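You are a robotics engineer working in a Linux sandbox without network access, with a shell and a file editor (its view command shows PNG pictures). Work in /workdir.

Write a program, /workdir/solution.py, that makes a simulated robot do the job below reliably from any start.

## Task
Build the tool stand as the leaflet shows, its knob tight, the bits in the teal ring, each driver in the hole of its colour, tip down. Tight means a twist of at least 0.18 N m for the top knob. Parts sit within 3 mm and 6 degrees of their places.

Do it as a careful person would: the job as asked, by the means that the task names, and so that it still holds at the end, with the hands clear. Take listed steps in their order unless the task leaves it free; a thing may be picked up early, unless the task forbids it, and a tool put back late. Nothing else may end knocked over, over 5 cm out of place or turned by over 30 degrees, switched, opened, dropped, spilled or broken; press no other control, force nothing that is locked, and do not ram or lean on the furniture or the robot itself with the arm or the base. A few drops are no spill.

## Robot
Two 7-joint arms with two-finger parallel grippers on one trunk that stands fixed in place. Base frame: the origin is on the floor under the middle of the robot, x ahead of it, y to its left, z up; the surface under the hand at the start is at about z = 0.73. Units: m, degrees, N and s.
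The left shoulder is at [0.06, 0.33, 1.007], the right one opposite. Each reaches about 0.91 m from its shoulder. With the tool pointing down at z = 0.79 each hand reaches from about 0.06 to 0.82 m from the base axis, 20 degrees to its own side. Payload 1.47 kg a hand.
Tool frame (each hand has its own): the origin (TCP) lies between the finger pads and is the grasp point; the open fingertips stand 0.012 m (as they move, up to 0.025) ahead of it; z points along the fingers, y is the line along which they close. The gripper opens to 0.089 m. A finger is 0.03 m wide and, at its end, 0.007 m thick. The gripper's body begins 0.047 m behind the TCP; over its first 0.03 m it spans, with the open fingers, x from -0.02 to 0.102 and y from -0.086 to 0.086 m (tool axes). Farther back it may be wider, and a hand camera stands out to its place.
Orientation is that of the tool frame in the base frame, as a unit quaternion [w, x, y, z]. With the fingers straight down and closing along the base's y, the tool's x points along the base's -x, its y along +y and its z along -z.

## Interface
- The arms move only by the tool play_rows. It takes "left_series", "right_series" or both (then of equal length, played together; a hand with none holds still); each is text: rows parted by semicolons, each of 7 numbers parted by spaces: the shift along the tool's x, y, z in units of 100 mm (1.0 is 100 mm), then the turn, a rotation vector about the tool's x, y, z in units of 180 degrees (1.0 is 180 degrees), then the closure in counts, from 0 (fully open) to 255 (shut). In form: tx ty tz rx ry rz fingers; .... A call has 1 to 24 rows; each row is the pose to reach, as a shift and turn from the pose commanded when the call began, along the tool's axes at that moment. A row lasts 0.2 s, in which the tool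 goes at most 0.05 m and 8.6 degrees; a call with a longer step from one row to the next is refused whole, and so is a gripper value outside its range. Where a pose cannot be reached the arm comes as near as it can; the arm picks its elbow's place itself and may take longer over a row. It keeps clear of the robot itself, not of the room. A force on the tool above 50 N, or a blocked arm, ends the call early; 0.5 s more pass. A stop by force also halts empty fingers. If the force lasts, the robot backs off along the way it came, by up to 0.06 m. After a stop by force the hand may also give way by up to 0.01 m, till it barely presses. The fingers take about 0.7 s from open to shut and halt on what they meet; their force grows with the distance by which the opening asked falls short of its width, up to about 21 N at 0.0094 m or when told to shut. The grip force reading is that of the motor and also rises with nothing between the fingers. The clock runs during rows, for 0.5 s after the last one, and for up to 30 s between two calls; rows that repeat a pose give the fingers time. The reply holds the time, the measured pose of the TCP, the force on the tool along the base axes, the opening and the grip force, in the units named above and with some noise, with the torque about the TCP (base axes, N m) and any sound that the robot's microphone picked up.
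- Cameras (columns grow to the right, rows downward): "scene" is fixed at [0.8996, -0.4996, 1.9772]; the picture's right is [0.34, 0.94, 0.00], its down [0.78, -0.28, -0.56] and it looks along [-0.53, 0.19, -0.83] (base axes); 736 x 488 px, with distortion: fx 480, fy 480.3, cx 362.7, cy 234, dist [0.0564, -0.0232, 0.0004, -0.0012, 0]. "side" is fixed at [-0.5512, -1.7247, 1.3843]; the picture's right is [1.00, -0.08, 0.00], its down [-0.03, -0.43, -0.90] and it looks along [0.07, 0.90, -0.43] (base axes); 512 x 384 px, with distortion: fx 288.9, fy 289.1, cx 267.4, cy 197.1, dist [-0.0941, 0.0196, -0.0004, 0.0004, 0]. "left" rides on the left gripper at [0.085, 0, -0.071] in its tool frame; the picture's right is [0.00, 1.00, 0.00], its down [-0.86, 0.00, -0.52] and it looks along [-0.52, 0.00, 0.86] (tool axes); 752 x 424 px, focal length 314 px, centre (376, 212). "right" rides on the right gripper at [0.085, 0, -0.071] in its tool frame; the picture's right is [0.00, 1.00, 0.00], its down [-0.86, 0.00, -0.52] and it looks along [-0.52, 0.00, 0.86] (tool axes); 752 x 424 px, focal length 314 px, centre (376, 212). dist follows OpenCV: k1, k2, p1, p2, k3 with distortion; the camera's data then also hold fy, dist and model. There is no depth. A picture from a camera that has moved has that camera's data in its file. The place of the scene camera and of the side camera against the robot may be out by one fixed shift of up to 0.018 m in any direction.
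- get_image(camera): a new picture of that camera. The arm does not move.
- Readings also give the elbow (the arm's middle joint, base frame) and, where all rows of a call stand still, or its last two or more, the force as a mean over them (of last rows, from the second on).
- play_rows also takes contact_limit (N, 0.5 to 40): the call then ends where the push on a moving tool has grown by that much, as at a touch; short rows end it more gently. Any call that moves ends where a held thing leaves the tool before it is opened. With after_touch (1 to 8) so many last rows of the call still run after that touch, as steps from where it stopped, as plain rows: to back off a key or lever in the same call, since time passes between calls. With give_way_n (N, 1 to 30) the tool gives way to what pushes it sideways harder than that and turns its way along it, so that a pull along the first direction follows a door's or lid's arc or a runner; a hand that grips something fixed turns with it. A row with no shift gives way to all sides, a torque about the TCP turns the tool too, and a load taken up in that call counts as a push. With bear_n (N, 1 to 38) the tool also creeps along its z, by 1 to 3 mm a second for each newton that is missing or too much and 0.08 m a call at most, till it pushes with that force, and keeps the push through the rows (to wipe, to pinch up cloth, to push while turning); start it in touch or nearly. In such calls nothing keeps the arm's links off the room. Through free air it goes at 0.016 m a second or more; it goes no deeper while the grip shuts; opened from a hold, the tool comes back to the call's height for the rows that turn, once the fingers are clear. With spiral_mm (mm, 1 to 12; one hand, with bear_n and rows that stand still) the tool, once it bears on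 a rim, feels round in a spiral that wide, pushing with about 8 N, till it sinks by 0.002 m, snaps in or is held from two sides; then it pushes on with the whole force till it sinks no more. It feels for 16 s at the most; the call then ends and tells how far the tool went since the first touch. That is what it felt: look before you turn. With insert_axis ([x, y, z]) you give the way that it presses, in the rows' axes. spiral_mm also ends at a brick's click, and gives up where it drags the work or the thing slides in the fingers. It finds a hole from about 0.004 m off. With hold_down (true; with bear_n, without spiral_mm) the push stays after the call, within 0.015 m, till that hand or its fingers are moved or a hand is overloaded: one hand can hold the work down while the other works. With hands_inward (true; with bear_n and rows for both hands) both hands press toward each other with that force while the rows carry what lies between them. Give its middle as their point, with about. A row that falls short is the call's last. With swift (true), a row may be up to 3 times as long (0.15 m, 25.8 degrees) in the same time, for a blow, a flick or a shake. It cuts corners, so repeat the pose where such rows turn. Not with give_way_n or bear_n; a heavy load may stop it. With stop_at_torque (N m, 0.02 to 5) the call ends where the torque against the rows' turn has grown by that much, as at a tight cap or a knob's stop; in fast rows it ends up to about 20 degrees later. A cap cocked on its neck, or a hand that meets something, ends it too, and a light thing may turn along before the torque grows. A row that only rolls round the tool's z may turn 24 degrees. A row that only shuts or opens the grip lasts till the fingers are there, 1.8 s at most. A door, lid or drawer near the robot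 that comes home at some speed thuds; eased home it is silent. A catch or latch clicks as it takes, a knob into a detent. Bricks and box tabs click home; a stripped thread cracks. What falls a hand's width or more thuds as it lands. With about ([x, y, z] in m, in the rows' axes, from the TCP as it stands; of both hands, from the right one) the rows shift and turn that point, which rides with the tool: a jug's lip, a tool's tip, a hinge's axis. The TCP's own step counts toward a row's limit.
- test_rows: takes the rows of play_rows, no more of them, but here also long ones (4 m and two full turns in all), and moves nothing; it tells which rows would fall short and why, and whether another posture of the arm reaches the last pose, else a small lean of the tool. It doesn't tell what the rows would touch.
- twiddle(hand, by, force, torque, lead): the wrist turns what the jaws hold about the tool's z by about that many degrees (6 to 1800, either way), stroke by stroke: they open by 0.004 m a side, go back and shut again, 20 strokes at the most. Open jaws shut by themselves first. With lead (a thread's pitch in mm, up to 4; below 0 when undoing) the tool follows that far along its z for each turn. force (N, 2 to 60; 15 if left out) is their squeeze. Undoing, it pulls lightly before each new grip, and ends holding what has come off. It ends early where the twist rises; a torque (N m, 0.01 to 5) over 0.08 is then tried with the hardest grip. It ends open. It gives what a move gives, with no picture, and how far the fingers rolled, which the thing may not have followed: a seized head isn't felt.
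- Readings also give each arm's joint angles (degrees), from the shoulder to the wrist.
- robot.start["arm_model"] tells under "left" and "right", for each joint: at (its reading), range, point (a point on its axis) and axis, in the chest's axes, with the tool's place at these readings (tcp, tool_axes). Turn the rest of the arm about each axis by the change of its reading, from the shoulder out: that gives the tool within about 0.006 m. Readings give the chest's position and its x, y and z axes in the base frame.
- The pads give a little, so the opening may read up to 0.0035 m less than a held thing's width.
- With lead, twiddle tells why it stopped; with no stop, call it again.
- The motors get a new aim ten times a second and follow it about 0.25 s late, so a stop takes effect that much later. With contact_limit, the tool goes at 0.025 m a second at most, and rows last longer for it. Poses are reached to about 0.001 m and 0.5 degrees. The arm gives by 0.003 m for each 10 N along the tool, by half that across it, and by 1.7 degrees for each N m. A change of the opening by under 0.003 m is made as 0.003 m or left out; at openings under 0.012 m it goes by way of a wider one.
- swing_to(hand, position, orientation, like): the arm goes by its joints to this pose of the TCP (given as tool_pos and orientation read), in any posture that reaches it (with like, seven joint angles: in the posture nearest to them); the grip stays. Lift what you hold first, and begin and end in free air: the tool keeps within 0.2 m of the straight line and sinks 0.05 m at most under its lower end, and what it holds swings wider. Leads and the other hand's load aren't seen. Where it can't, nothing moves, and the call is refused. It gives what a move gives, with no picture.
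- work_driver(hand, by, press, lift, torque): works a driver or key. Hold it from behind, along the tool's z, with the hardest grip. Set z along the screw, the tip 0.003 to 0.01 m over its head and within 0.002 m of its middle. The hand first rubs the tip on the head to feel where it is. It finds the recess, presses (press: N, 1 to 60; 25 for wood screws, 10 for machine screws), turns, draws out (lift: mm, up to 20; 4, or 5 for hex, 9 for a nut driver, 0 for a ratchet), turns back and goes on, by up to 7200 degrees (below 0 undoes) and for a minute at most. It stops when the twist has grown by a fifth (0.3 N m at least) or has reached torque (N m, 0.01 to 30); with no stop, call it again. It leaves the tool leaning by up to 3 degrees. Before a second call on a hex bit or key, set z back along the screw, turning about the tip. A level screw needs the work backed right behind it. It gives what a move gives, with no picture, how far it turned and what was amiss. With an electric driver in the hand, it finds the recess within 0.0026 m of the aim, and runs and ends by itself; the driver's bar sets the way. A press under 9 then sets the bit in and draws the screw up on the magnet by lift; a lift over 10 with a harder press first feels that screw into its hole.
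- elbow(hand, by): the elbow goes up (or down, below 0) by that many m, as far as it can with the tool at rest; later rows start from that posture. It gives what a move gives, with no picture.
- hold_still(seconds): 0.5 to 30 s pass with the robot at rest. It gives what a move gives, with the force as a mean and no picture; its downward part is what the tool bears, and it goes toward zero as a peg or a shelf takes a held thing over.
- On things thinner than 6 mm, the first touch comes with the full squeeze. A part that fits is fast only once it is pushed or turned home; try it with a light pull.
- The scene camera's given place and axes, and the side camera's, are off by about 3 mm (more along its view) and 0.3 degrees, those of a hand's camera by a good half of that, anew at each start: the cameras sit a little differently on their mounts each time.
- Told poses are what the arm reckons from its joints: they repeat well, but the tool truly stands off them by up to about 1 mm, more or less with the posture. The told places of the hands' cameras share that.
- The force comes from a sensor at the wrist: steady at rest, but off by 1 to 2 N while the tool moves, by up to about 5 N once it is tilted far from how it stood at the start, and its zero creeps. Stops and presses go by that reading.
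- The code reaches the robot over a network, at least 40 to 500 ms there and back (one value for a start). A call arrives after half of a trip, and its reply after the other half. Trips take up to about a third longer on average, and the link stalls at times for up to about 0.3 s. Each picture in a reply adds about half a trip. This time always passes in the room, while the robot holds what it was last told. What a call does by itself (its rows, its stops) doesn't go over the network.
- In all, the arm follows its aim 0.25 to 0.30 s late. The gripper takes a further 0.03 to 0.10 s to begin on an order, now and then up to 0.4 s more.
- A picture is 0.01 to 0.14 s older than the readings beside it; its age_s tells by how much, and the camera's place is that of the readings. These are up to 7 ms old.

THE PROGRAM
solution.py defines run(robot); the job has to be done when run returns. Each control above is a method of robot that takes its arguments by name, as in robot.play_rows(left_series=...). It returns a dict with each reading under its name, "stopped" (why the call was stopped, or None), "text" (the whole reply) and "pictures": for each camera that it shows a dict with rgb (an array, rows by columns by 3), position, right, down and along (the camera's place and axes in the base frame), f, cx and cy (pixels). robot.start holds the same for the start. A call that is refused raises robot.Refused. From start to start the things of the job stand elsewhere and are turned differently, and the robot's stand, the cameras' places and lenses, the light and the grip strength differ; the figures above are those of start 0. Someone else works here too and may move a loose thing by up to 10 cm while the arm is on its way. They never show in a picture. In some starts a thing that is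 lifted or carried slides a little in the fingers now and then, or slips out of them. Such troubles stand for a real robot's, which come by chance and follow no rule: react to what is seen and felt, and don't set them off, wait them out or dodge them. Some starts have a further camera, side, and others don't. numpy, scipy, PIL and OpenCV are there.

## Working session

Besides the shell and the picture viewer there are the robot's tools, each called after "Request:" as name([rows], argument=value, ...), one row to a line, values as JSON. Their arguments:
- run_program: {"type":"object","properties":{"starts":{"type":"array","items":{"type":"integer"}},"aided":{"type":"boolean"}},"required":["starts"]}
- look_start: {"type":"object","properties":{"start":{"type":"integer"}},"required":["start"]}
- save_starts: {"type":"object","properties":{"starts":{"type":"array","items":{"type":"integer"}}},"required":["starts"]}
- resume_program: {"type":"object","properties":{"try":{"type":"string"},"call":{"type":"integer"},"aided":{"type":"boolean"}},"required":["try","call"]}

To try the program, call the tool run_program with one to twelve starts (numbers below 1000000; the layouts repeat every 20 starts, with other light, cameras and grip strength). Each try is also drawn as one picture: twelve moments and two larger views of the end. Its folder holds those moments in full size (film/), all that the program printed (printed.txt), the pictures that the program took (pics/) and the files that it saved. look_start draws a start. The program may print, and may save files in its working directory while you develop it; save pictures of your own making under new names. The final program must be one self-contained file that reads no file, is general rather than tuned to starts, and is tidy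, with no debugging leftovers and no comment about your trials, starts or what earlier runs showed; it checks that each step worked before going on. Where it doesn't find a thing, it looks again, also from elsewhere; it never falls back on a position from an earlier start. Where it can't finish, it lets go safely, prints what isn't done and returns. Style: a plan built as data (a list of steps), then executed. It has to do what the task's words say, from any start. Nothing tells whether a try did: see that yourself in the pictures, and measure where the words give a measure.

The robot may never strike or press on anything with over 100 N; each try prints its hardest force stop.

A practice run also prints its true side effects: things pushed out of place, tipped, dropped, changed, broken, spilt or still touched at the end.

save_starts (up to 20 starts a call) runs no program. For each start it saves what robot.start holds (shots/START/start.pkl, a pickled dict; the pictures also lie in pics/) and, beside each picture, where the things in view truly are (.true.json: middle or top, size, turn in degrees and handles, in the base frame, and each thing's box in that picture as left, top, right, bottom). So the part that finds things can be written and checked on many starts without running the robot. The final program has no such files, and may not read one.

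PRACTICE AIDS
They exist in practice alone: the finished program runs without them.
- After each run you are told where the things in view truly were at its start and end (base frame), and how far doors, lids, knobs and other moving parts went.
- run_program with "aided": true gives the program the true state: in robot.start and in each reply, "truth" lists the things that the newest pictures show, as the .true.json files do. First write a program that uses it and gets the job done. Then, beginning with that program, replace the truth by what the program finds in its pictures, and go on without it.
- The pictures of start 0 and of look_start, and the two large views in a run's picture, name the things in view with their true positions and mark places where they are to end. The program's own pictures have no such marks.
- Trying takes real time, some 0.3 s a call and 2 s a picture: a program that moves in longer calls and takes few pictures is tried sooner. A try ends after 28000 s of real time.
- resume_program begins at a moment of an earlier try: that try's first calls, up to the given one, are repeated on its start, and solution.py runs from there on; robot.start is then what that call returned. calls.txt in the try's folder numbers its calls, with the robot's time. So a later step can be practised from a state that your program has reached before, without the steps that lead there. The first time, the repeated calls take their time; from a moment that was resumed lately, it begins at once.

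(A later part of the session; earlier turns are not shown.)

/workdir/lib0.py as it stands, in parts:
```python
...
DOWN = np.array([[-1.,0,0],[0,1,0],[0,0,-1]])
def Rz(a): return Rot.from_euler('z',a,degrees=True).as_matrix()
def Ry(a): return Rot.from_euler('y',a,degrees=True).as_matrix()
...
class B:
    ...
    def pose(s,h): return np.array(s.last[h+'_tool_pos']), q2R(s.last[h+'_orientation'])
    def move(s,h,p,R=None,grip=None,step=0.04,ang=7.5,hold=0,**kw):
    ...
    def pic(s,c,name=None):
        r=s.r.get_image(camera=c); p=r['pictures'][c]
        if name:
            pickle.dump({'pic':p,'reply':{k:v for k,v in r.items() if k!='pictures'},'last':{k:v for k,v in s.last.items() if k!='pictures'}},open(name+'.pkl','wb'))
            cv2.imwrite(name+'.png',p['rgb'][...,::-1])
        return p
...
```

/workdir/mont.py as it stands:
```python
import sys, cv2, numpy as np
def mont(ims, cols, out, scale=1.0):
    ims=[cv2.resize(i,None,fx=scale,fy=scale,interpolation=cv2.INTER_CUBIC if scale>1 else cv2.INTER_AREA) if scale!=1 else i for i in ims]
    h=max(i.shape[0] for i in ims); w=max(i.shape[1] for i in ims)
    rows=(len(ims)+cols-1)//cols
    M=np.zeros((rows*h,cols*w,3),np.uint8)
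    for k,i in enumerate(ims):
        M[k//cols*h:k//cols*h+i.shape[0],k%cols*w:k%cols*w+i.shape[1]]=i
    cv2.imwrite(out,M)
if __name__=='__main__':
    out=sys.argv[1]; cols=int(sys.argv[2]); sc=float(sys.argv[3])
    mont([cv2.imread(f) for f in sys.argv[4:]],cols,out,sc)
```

View /workdir/v/a.png

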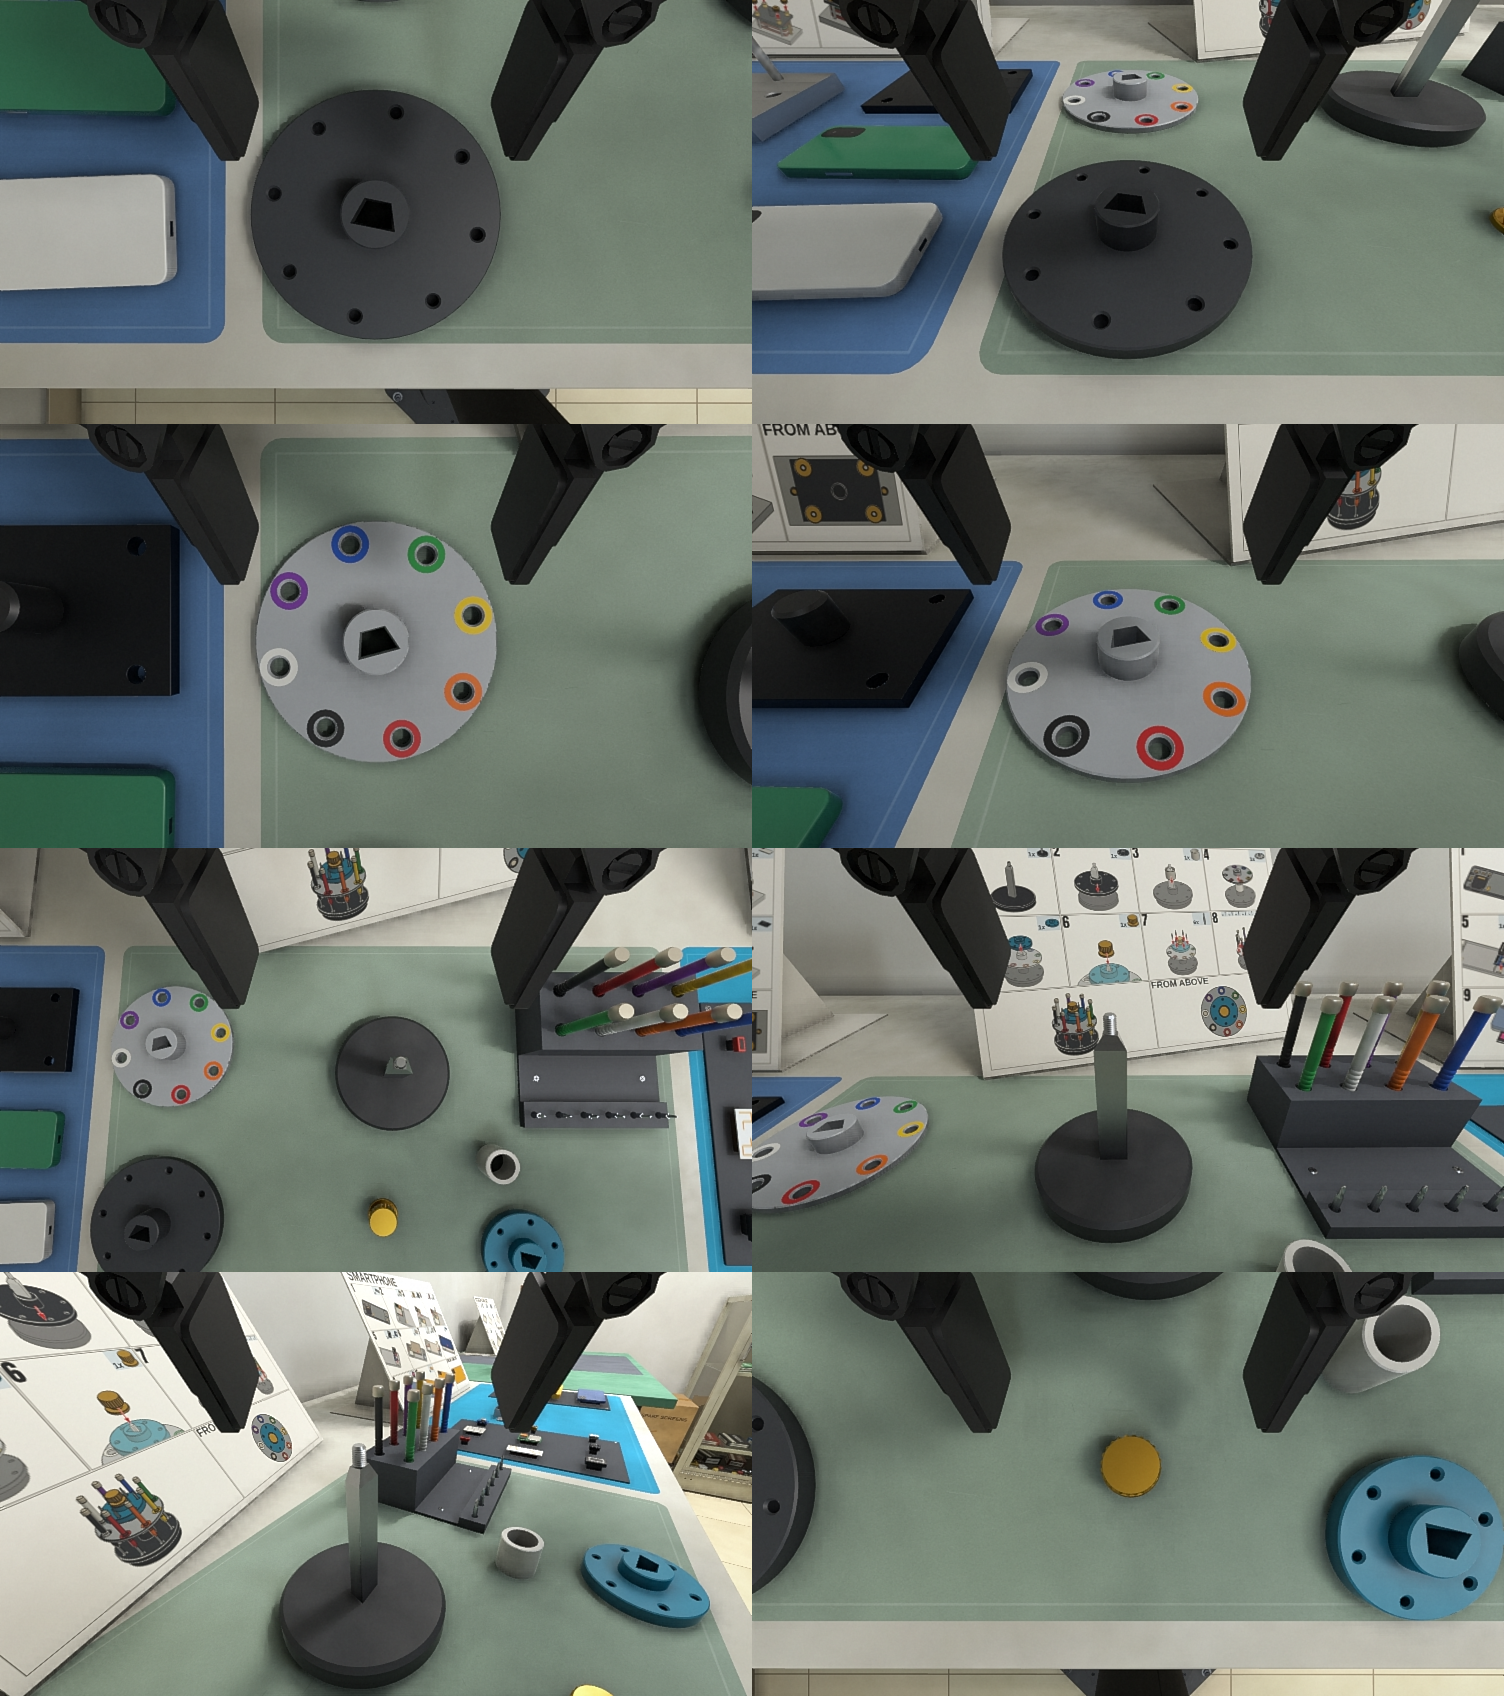

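View /workdir/v/b.png

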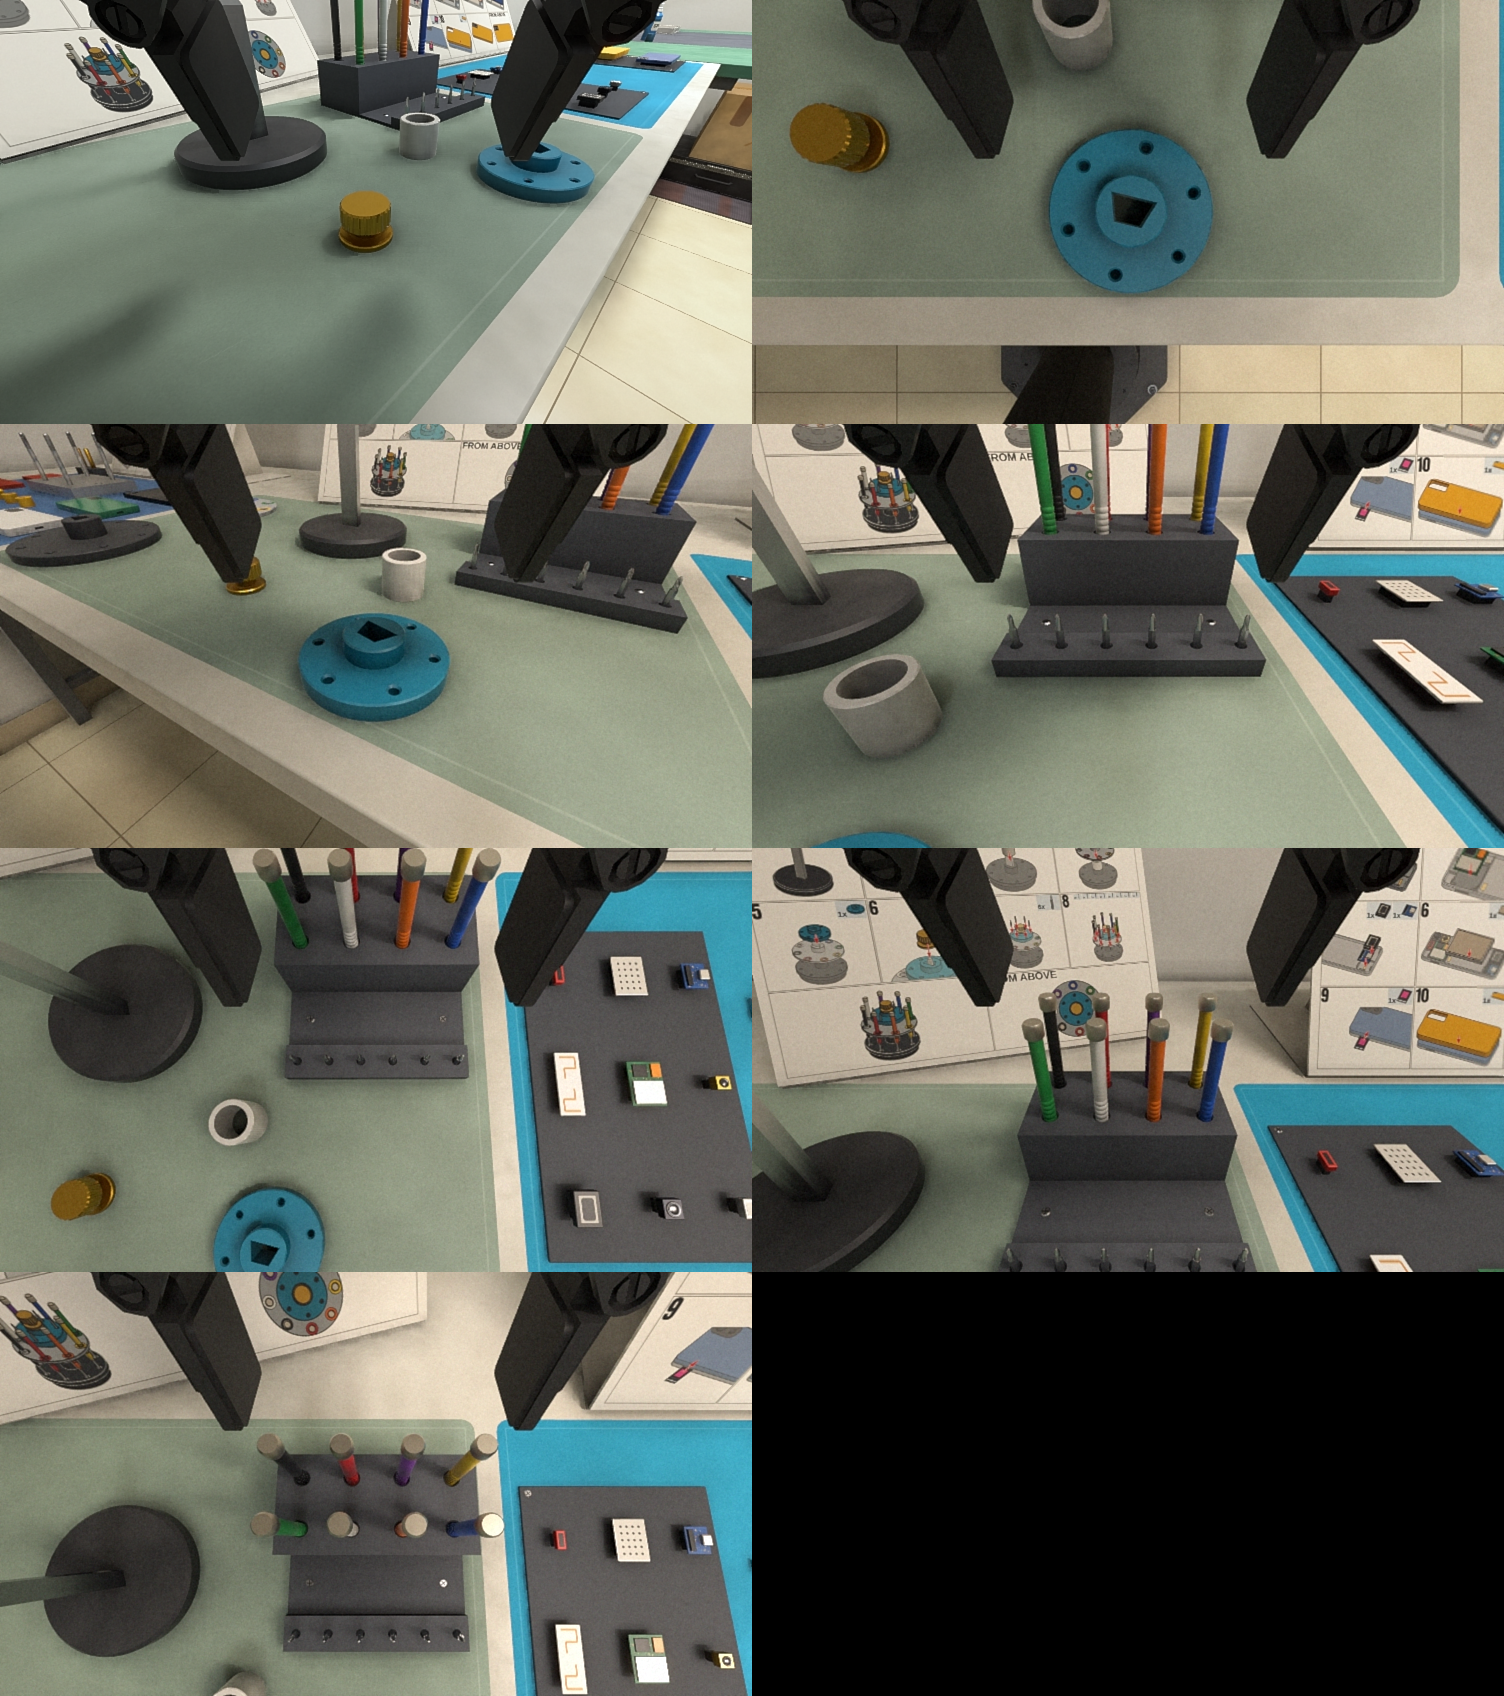

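```bash
cd /workdir; cat > tools.py <<'E'
import numpy as np, cv2, pickle
from mont import mont
def load(f):
    d=pickle.load(open(f,'rb')); return d['pic']
def proj(p,X):
    X=np.asarray(X,float)-p['position']; z=X@p['along']
    return np.stack([p['cx']+p['f']*(X@p['right'])/z,p['cy']+p['f']*(X@p['down'])/z],-1)
def ray(p,uv):
    uv=np.asarray(uv,float)
    return ((uv[...,0]-p['cx'])/p['f'])[...,None]*p['right']+((uv[...,1]-p['cy'])/p['f'])[...,None]*p['down']+p['along']
def plane(p,o,a,b,ra,rb,res,grid=0.01,gain=1.0):
    """picture on the plane o + s a (right) + t b (up)"""
    s=np.arange(ra[0],ra[1],res); t=np.arange(rb[1],rb[0],-res)
    X=np.array(o)+s[None,:,None]*np.array(a)+t[:,None,None]*np.array(b)
    uv=proj(p,X).astype(np.float32)
    im=cv2.remap(p['rgb'][...,::-1].copy(),uv[...,0],uv[...,1],cv2.INTER_CUBIC)
    im=(255*np.clip(im/255.,0,1)**(1/gain)).astype(np.uint8)
    if grid:
        for g in np.arange(np.ceil(ra[0]/grid),ra[1]/grid):
            for h in np.arange(np.ceil(rb[0]/grid),rb[1]/grid):
                x=int(round((g*grid-ra[0])/res)); y=int(round((rb[1]-h*grid)/res))
                cv2.drawMarker(im,(x,y),(0,0,255) if g==0 or h==0 else (0,255,255),cv2.MARKER_CROSS,5,1)
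    return im
def top(p,c,r,res,**k): return plane(p,c,[0,-1,0],[1,0,0],(-r,r),(-r,r),res,**k)
def side(p,c,rw,rz,res,**k):
    d=np.array(c)-p['position']; d[2]=0; d/=np.linalg.norm(d)
    return plane(p,c,[d[1],-d[0],0],[0,0,1],(-rw,rw),rz,res,**k)
def tri(pics,uvs):
    A=np.zeros((3,3)); b=np.zeros(3)
    for p,uv in zip(pics,uvs):
        d=ray(p,uv); d/=np.linalg.norm(d); M=np.eye(3)-np.outer(d,d); A+=M; b+=M@p['position']
    return np.linalg.solve(A,b)
E
python3 - <<'E'
from tools import *
d='runs/004_start3/'
P={n:load(d+n+'.pkl') for n in 'well_top well_side col_top col_side post_top post_a post_b knob_top knob_side ring_top ring_side bits_side bits_top drv_side drv_top'.split()}
f=lambda x,y:(751-x,423-y)
T=tri([P['post_top'],P['post_a'],P['post_b']],[f(401,1063-848),f(1109-752,1014-848),f(359,1446-1272)]); print(T)
c=[T[0],T[1],0.73]
a=side(P['post_a'],c,0.03,(0.0,0.16),0.0002,gain=1.5); b=side(P['post_b'],c,0.03,(0.0,0.16),0.0002,gain=1.5)
t=top(P['post_top'],[T[0],T[1],0.845],0.02,0.0001,gain=1.5,grid=0.005)
k=side(P['knob_side'],[0.39,0.02,0.73],0.04,(-0.02,0.06),0.0002,gain=1.5)
M=np.zeros((801,1001,3),np.uint8); M[:a.shape[0],:a.shape[1]]=a; M[:b.shape[0],300:300+b.shape[1]]=b; M[:t.shape[0],600:600+t.shape[1]]=t; M[400:400+k.shape[0],600:600+k.shape[1]]=k
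cv2.imwrite('v/a.png',M)
mont([top(P['well_top'],[0.39,0.244,0.758],0.02,0.0001,gain=2,grid=0.005),top(P['col_top'],[0.568,0.242,0.752],0.02,0.0001,grid=0.005),top(P['ring_top'],[0.364,-0.117,0.752],0.02,0.0001,grid=0.005,gain=1.5),
 side(P['bits_side'],[0.498,-0.195,0.73],0.04,(-0.01,0.05),0.0002,gain=2),side(P['bits_side'],[0.498,-0.182,0.73],0.01,(0.015,0.035),0.00005,gain=2,grid=0.002),side(P['drv_side'],[0.576,-0.195,0.73],0.04,(0.05,0.13),0.0002,gain=1.3)],3,'v/b.png')
E
```

```text
[0.53860511 0.00998603 0.85626648]
```

View /workdir/v/a.png

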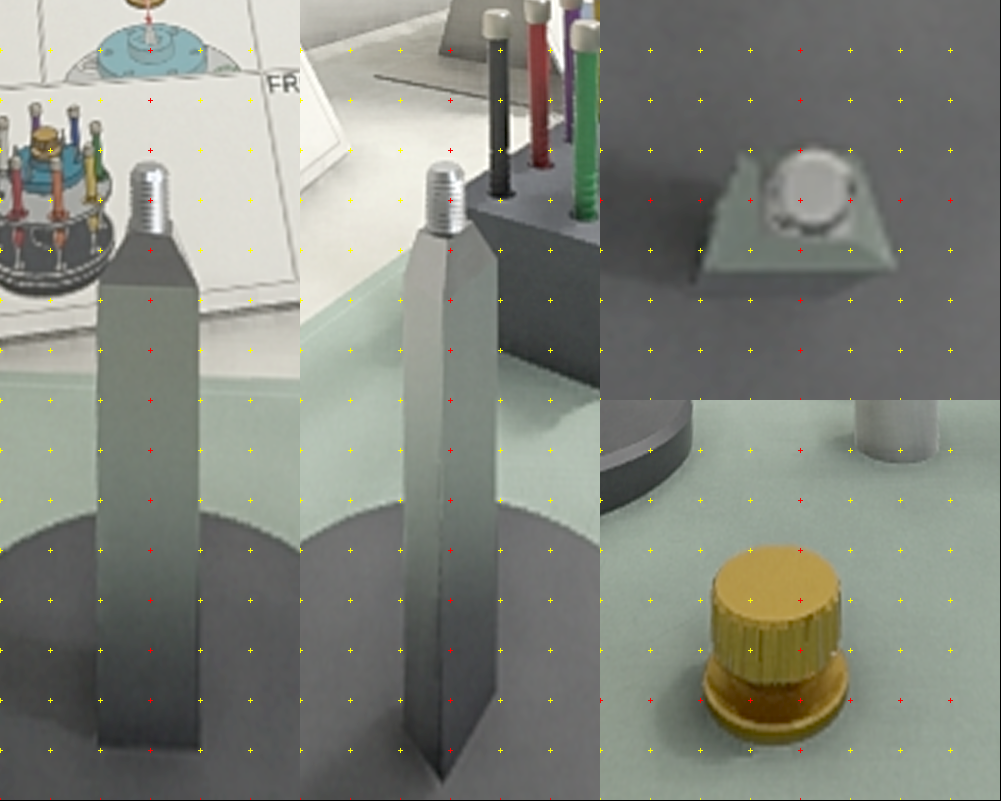

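View /workdir/v/b.png

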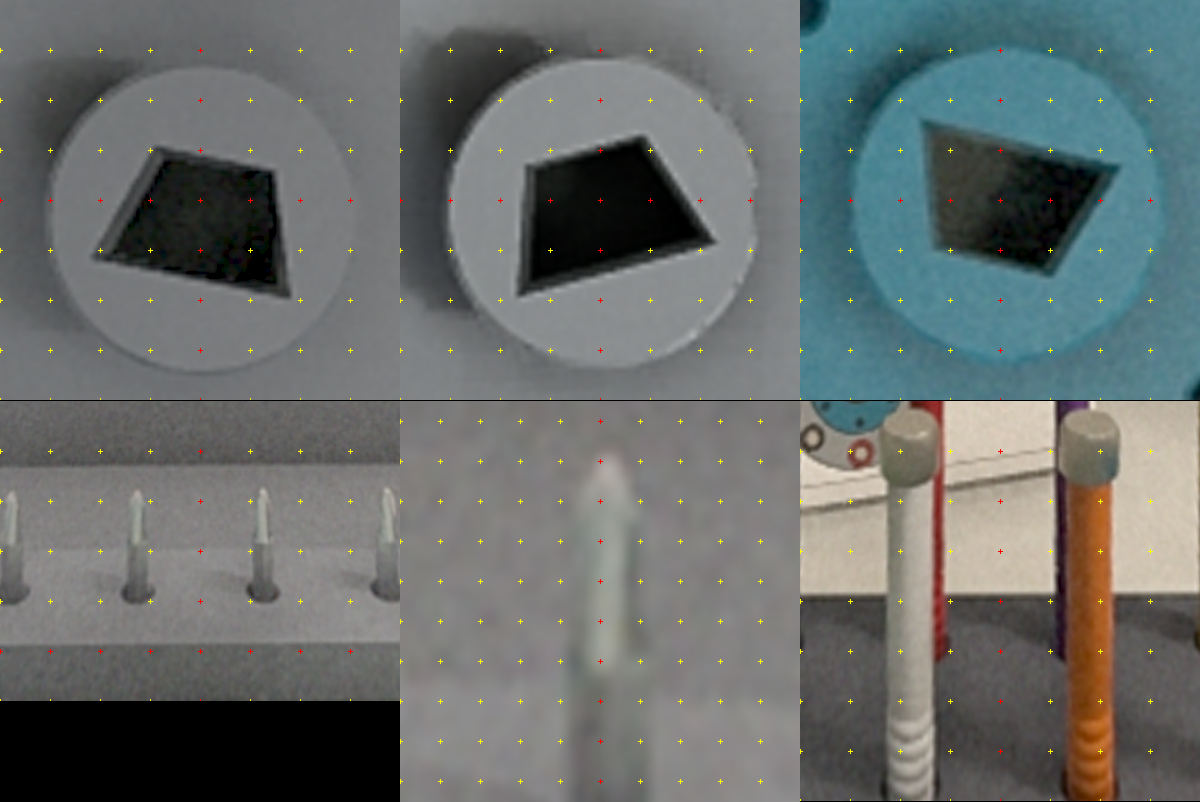

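```bash
cd /workdir; cat >> tools.py <<'E'
import json
def truth(s):
    T={}
    for c in ['scene','left','right','side']:
        try: d=json.load(open(f'shots/{s}/pics/000_{c}.true.json'))
        except: continue
        for t in d['things']: T[(t['name'],tuple(t['centre']))]=t
    return list(T.values())
def start(s): return pickle.load(open(f'shots/{s}/start.pkl','rb'))
E
python3 - <<'E'
from tools import *
ims=[]
for s in range(20):
    T=truth(s); st=start(s)
    D=np.array([t['centre'] for t in T if 'driver' in t['name']])
    c=np.array([D[:,0].min()-0.038,D[:,1].max()+0.151,0.745])
    L=plane(st['pictures']['left'],c,[0,-1,0],[1,0,0],(-0.36,0.10),(-0.28,0.22),0.002,grid=0,gain=1.3)
    R=plane(st['pictures']['right'],c,[0,-1,0],[1,0,0],(0.10,0.38),(-0.28,0.22),0.002,grid=0,gain=1.3)
    im=np.hstack([L,R]); cv2.drawMarker(im,(180,110),(0,0,255),cv2.MARKER_CROSS,9,1); cv2.putText(im,str(s),(5,20),0,0.7,(0,0,255),2); ims.append(im)
mont(ims,4,'v/a.png')
E
```

```text
(no output)
```

View /workdir/v/a.png

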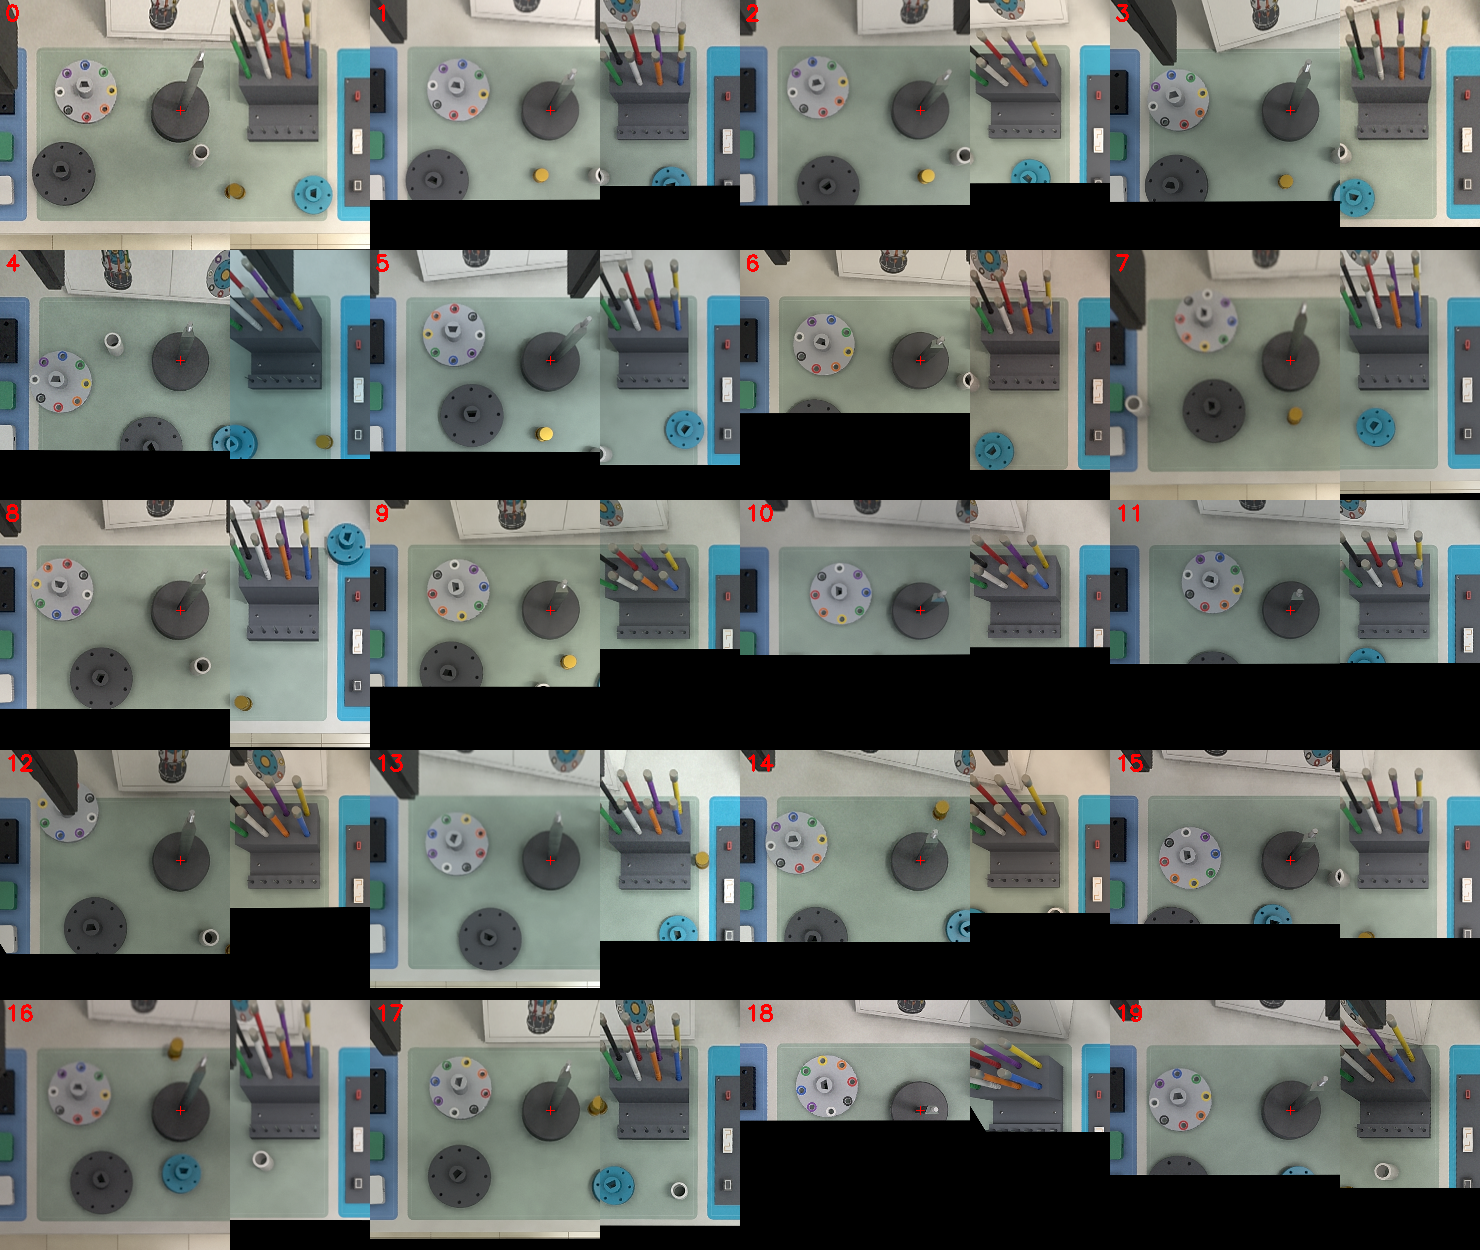

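```bash
cd /workdir
cat lib0.py > solution.py; cat >> solution.py <<'E'
def run(robot):
    b=B(robot)
    b.move('right',[0.35,-0.40,1.05],DOWN)
    b.move('left',[0.42,0.12,0.90],DOWN)
    for g in [0,40,80,120,160,200,220,240,255,220,200,0]:
        r=b.move('left',b.pose('left')[0],grip=g,hold=2); print(g,r['left_opening'],r['left_finger_force'],r['time'],r['left_tool_pos'])
        if g in(0,80,160,220,255): b.pic('left','fing%d'%g)
    for i,(yaw,z,t) in enumerate([(0,0.80,0),(0,0.88,15),(60,0.82,0),(120,0.82,0),(180,0.82,0),(180,0.88,15),(240,0.82,0),(300,0.82,0)]):
        r=b.move('left',[0.39,0.244,z],Rz(yaw)@Ry(t)@DOWN); print(yaw,r['left_joint angles'],[l for l in r['text'].split('\n') if 'reach' in l or 'allow' in l])
        b.pic('left','cal%d'%i)
    b.move('left',[0.39,0.244,0.9],Rz(180)@DOWN); b.move('left',[0.39,0.244,0.9],Rz(90)@DOWN);b.move('left',[0.36,0.16,0.93],DOWN)
    b.move('right',[0.36,-0.25,1.0],Rz(90)@Ry(-50)@DOWN)
    r=b.move('right',[0.33,-0.03,0.93],Rz(90)@Ry(-55)@DOWN); print(r['text'])
    b.pic('right','hand_side')
    b.move('left',b.pose('left')[0],grip=240,hold=3); b.pic('right','hand_side2')
    b.move('left',b.pose('left')[0],Rz(90)@DOWN); b.pic('right','hand_cam')
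    b.move('left',b.pose('left')[0],Rz(180)@DOWN); b.move('left',b.pose('left')[0],Rz(270)@DOWN); b.pic('right','hand_back')
    b.move('left',b.pose('left')[0],grip=0,hold=3); b.pic('right','hand_back2')
    print(robot.test_rows(left_series='0 0 0 0 0 0 0; 0 3 0 0 0 0 0; 0 9 0 0 0 0.3 0; 0 0 0 0 0 -0.9 0'))
E
```

```text
(no output)
```

Request:
run_program(starts=[3])

```text
start 3: the program ran to its end; ended at 85 s after 53 calls; force stops 0; side effects: none; picture: runs/005_start3/film.png
truly, at the start (base frame, m): well disc middle [0.39, 0.244, 0.744], turned -102.0 degrees; spacer tube middle [0.451, -0.092, 0.745], turned -169.0 degrees; colour disc middle [0.568, 0.242, 0.741], turned -75.0 degrees; bit ring middle [0.364, -0.117, 0.741], turned 76.0 degrees; precision driver middle [0.614, -0.177, 0.795], turned -90.0 degrees; precision driver middle [0.576, -0.213, 0.795], turned -90.0 degrees; precision driver middle [0.614, -0.249, 0.795], turned -90.0 degrees; precision driver middle [0.576, -0.141, 0.795], turned -90.0 degrees; precision driver middle [0.576, -0.249, 0.795], turned -90.0 degrees; precision driver middle [0.614, -0.213, 0.795], turned -90.0 degrees; precision driver middle [0.576, -0.177, 0.795], turned -90.0 degrees; precision driver middle [0.614, -0.141, 0.795], turned -90.0 degrees; spare bit middle [0.498, -0.132, 0.748], turned -90.0 degrees; spare bit middle [0.498, -0.157, 0.748], turned -90.0 degrees; spare bit middle [0.498, -0.182, 0.748], turned -90.0 degrees; spare bit middle [0.498, -0.207, 0.748], turned -90.0 degrees
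truly, at the end (base frame, m): well disc middle [0.39, 0.244, 0.744], turned -102.0 degrees; spacer tube middle [0.451, -0.092, 0.745], turned -169.0 degrees; colour disc middle [0.568, 0.242, 0.741], turned -75.0 degrees; bit ring middle [0.364, -0.117, 0.741], turned 76.0 degrees; precision driver middle [0.614, -0.177, 0.795], turned -90.0 degrees; precision driver middle [0.576, -0.213, 0.795], turned -90.0 degrees; precision driver middle [0.614, -0.249, 0.795], turned -90.0 degrees; precision driver middle [0.576, -0.141, 0.795], turned -90.0 degrees; precision driver middle [0.576, -0.249, 0.795], turned -90.0 degrees; precision driver middle [0.614, -0.213, 0.795], turned -90.0 degrees; precision driver middle [0.576, -0.177, 0.795], turned -90.0 degrees; precision driver middle [0.614, -0.141, 0.795], turned -90.0 degrees; spare bit middle [0.498, -0.132, 0.748], turned -90.0 degrees; spare bit middle [0.498, -0.157, 0.748], turned -90.0 degrees; spare bit middle [0.498, -0.182, 0.748], turned -90.0 degrees; spare bit middle [0.498, -0.207, 0.748], turned -90.0 degrees
.3 [0.4204, 0.1204, 0.9]
220 0.0119 0.1 17.0 [0.4204, 0.1204, 0.9]
240 0.0059 0.1 19.3 [0.4204, 0.1204, 0.9]
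255 0.0 22.3 21.0 [0.4204, 0.1204, 0.9]
220 0.0119 0.0 23.3 [0.4204, 0.1204, 0.9]
200 0.0188 0.0 25.7 [0.4204, 0.1204, 0.9]
0 0.0888 0.0 28.0 [0.4204, 0.1204, 0.9]
0 [19.7, -5.3, -5.2, 154.9, -0.7, 30.4, -164.9] ["left joints allow a turn about the tool's z of: [10.0, -340.0]"]
0 [19.4, -6.6, -6.5, 137.7, 2.5, 63.1, -168.3] ["left joints allow a turn about the tool's z of: [0.0, -340.0]"]
60 [14.8, -8.9, -0.3, 154.1, 0.8, 35.1, -106.2] ["left joints allow a turn about the tool's z of: [70.0, -290.0]"]
120 [9.0, -8.9, 5.9, 154.2, 1.2, 34.6, -46.1] ["left joints allow a turn about the tool's z of: [130.0, -230.0]"]
180 [3.5, -9.3, 11.4, 154.5, 3.4, 34.5, 11.8] ["left joints allow a turn about the tool's z of: [190.0, -170.0]"]
180 [5.1, -27.8, 12.7, 163.0, 3.4, 30.1, 14.3] ["left joints allow a turn about the tool's z of: [240.0, -200.0]"]
240 [-9.3, -9.5, 24.8, 154.0, 6.9, 34.9, 69.6] ["left joints allow a turn about the tool's z of: [250.0, -110.0]"]
300 [-15.5, -10.3, 31.3, 154.2, 9.2, 35.0, 127.8] ["left joints allow a turn about the tool's z of: [310.0, -50.0]"]
time: 66.8
left_tool_pos: [0.3604, 0.1598, 0.9298]
left_orientation: [-0.001, -0.001, 1.0, 0.002]
left_wrist_force: [-0.2, 0.0, 0.1]
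left_wrist_torque: [0.01, -0.02, 0.0]
left_opening: 0.0888
left_finger_force: 0.1
left_joint angles: [38.0, -21.8, -7.9, 144.6, -3.6, 57.3, -147.3]
left_elbow: [0.0169, 0.3731, 1.2979]
right_tool_pos: [0.3555, -0.2916, 1.0172]
right_orientation: [0.204, -0.442, 0.849, 0.208]
right_wrist_force: [0.8, 0.3, 0.1]
right_wrist_torque: [-0.05, 0.1, 0.06]
right_opening: 0.0888
right_finger_force: 0.0
right_joint angles: [90.5, -116.2, -44.7, 145.0, -56.4, 104.0, -175.0]
right_elbow: [0.0991, -0.6089, 0.911]
right hand out of reach, approached as far as the arm can: row 1 (row 1: joint 2, 7 at its end (1 is at the shoulder); short by 0.023 m and 4.0 degrees)
right joints allow a turn about the tool's z of: [360.0, 0.0]
chest position: [0.0, 0.0001, 1.0068]
chest axes: [[1.0, 0.0, 0.0], [0.0, 1.0, 0.0], [0.0, 0.0, 1.0]]
{'stopped': None, 'text': 'left hand would fall short: row 3, 4 (row 3: the arm is stretched; short by 0.519 m and 47.0 degrees; another posture of the arm reaches the last pose)', 'left hand would fall short': 'row 3, 4 (row 3: the arm is stretched; short by 0.519 m and 47.0 degrees; another posture of the arm reaches the last pose)', 'pictures': {}}
```

```bash
cd /workdir; head -22 runs/005_start3/printed.txt | cut -c1-200; python3 - <<'E'
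from tools import *
d='runs/005_start3/'
mont([cv2.imread(d+n+'.png')[::-1,::-1] for n in 'hand_side hand_side2 hand_cam hand_back hand_back2 fing160 fing220 fing255'.split()],2,'v/a.png',1)
E
```

```text
0 0.0888 0.0 4.9 [0.4204, 0.1204, 0.9]
40 0.0749 0.0 7.2 [0.4204, 0.1204, 0.9]
80 0.0607 0.0 8.9 [0.4204, 0.1204, 0.9]
120 0.0469 0.0 11.3 [0.4204, 0.1204, 0.9]
160 0.0327 0.0 13.0 [0.4204, 0.1204, 0.9]
200 0.0188 0.1 15.3 [0.4204, 0.1204, 0.9]
220 0.0119 0.1 17.0 [0.4204, 0.1204, 0.9]
240 0.0059 0.1 19.3 [0.4204, 0.1204, 0.9]
255 0.0 22.3 21.0 [0.4204, 0.1204, 0.9]
220 0.0119 0.0 23.3 [0.4204, 0.1204, 0.9]
200 0.0188 0.0 25.7 [0.4204, 0.1204, 0.9]
0 0.0888 0.0 28.0 [0.4204, 0.1204, 0.9]
0 [19.7, -5.3, -5.2, 154.9, -0.7, 30.4, -164.9] ["left joints allow a turn about the tool's z of: [10.0, -340.0]"]
0 [19.4, -6.6, -6.5, 137.7, 2.5, 63.1, -168.3] ["left joints allow a turn about the tool's z of: [0.0, -340.0]"]
60 [14.8, -8.9, -0.3, 154.1, 0.8, 35.1, -106.2] ["left joints allow a turn about the tool's z of: [70.0, -290.0]"]
120 [9.0, -8.9, 5.9, 154.2, 1.2, 34.6, -46.1] ["left joints allow a turn about the tool's z of: [130.0, -230.0]"]
180 [3.5, -9.3, 11.4, 154.5, 3.4, 34.5, 11.8] ["left joints allow a turn about the tool's z of: [190.0, -170.0]"]
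180 [5.1, -27.8, 12.7, 163.0, 3.4, 30.1, 14.3] ["left joints allow a turn about the tool's z of: [240.0, -200.0]"]
240 [-9.3, -9.5, 24.8, 154.0, 6.9, 34.9, 69.6] ["left joints allow a turn about the tool's z of: [250.0, -110.0]"]
300 [-15.5, -10.3, 31.3, 154.2, 9.2, 35.0, 127.8] ["left joints allow a turn about the tool's z of: [310.0, -50.0]"]
time: 66.8
left_tool_pos: [0.3604, 0.1598, 0.9298]
```

View /workdir/v/a.png

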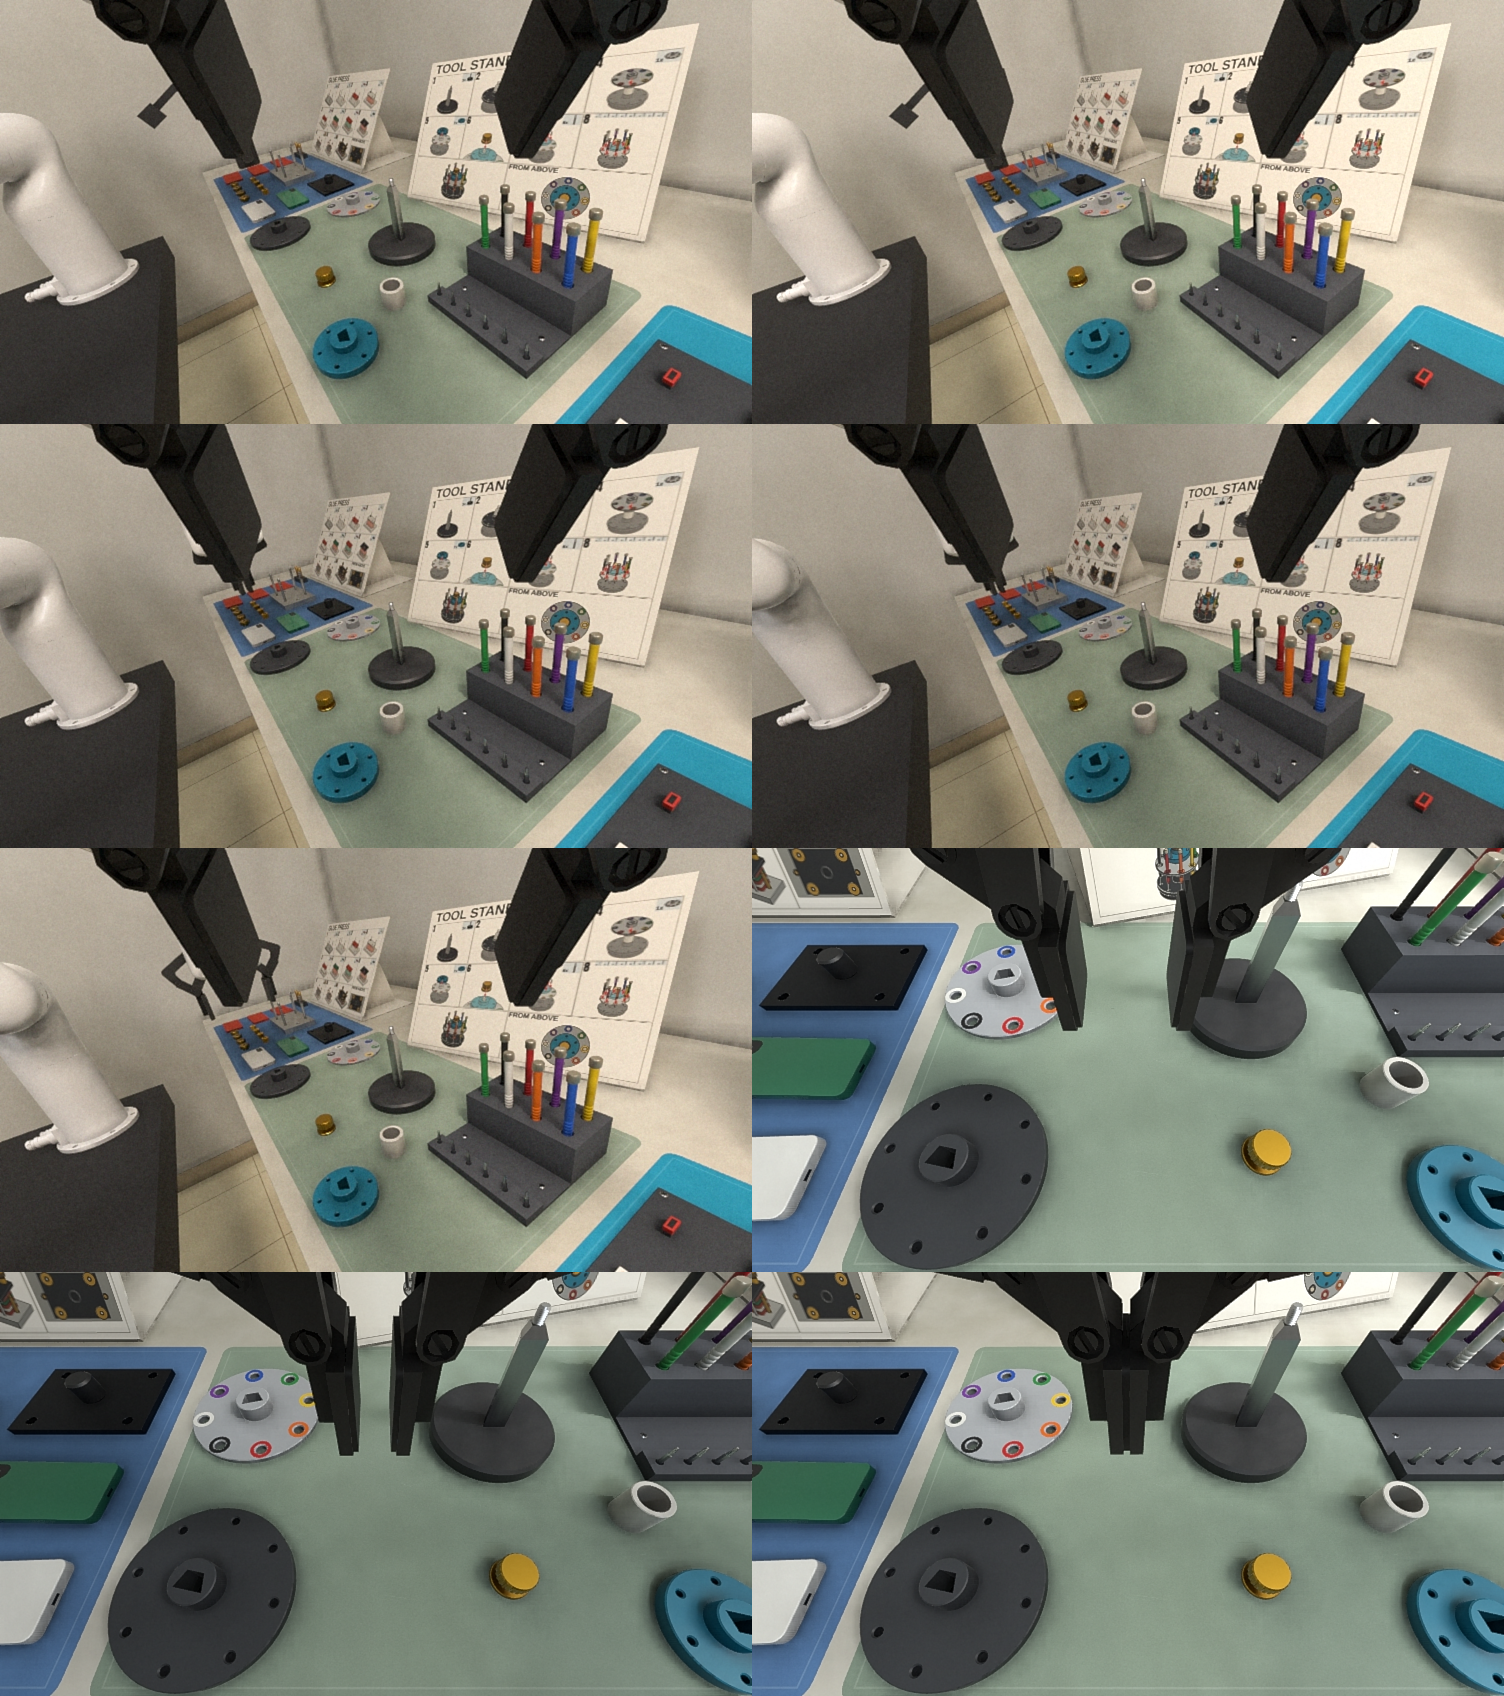

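```bash
cd /workdir; python3 - <<'E'
from tools import *
d='runs/004_start3/'
P={n:load(d+n+'.pkl') for n in 'well_top well_side col_top col_side post_top post_a post_b knob_top knob_side ring_top ring_side bits_side bits_top drv_side drv_top'.split()}
def crop(p,x,y,w,h,k,g=1.6):
    im=p['rgb'][::-1,::-1,::-1][y-h//2:y+h//2,x-w//2:x+w//2]
    return cv2.resize((255*(im/255.)**(1/g)).astype(np.uint8),None,fx=k,fy=k,interpolation=cv2.INTER_CUBIC)
ims=[crop(P['well_top'],478,234,60,50,6,2),crop(P['well_side'],350,332,60,50,6,2),crop(P['col_top'],472,191,60,50,6,1),crop(P['col_side'],408,330,60,50,6,1),
crop(P['ring_top'],436,193,60,50,6),crop(P['ring_side'],394,275,60,50,6),crop(P['knob_side'],365,220,90,75,4),crop(P['post_a'],362,378,60,50,6,2)]
mont(ims,4,'v/a.png')
f=load('runs/005_start3/fing0.pkl'); g=load('runs/005_start3/fing220.pkl')
mont([crop(f,190,90,240,180,3,2.2),crop(g,376,100,240,180,3,2.2)],2,'v/b.png')
mont([cv2.imread('v/a.png'),cv2.imread('v/b.png')],1,'v/a.png')
E
```

```text
(no output)
```

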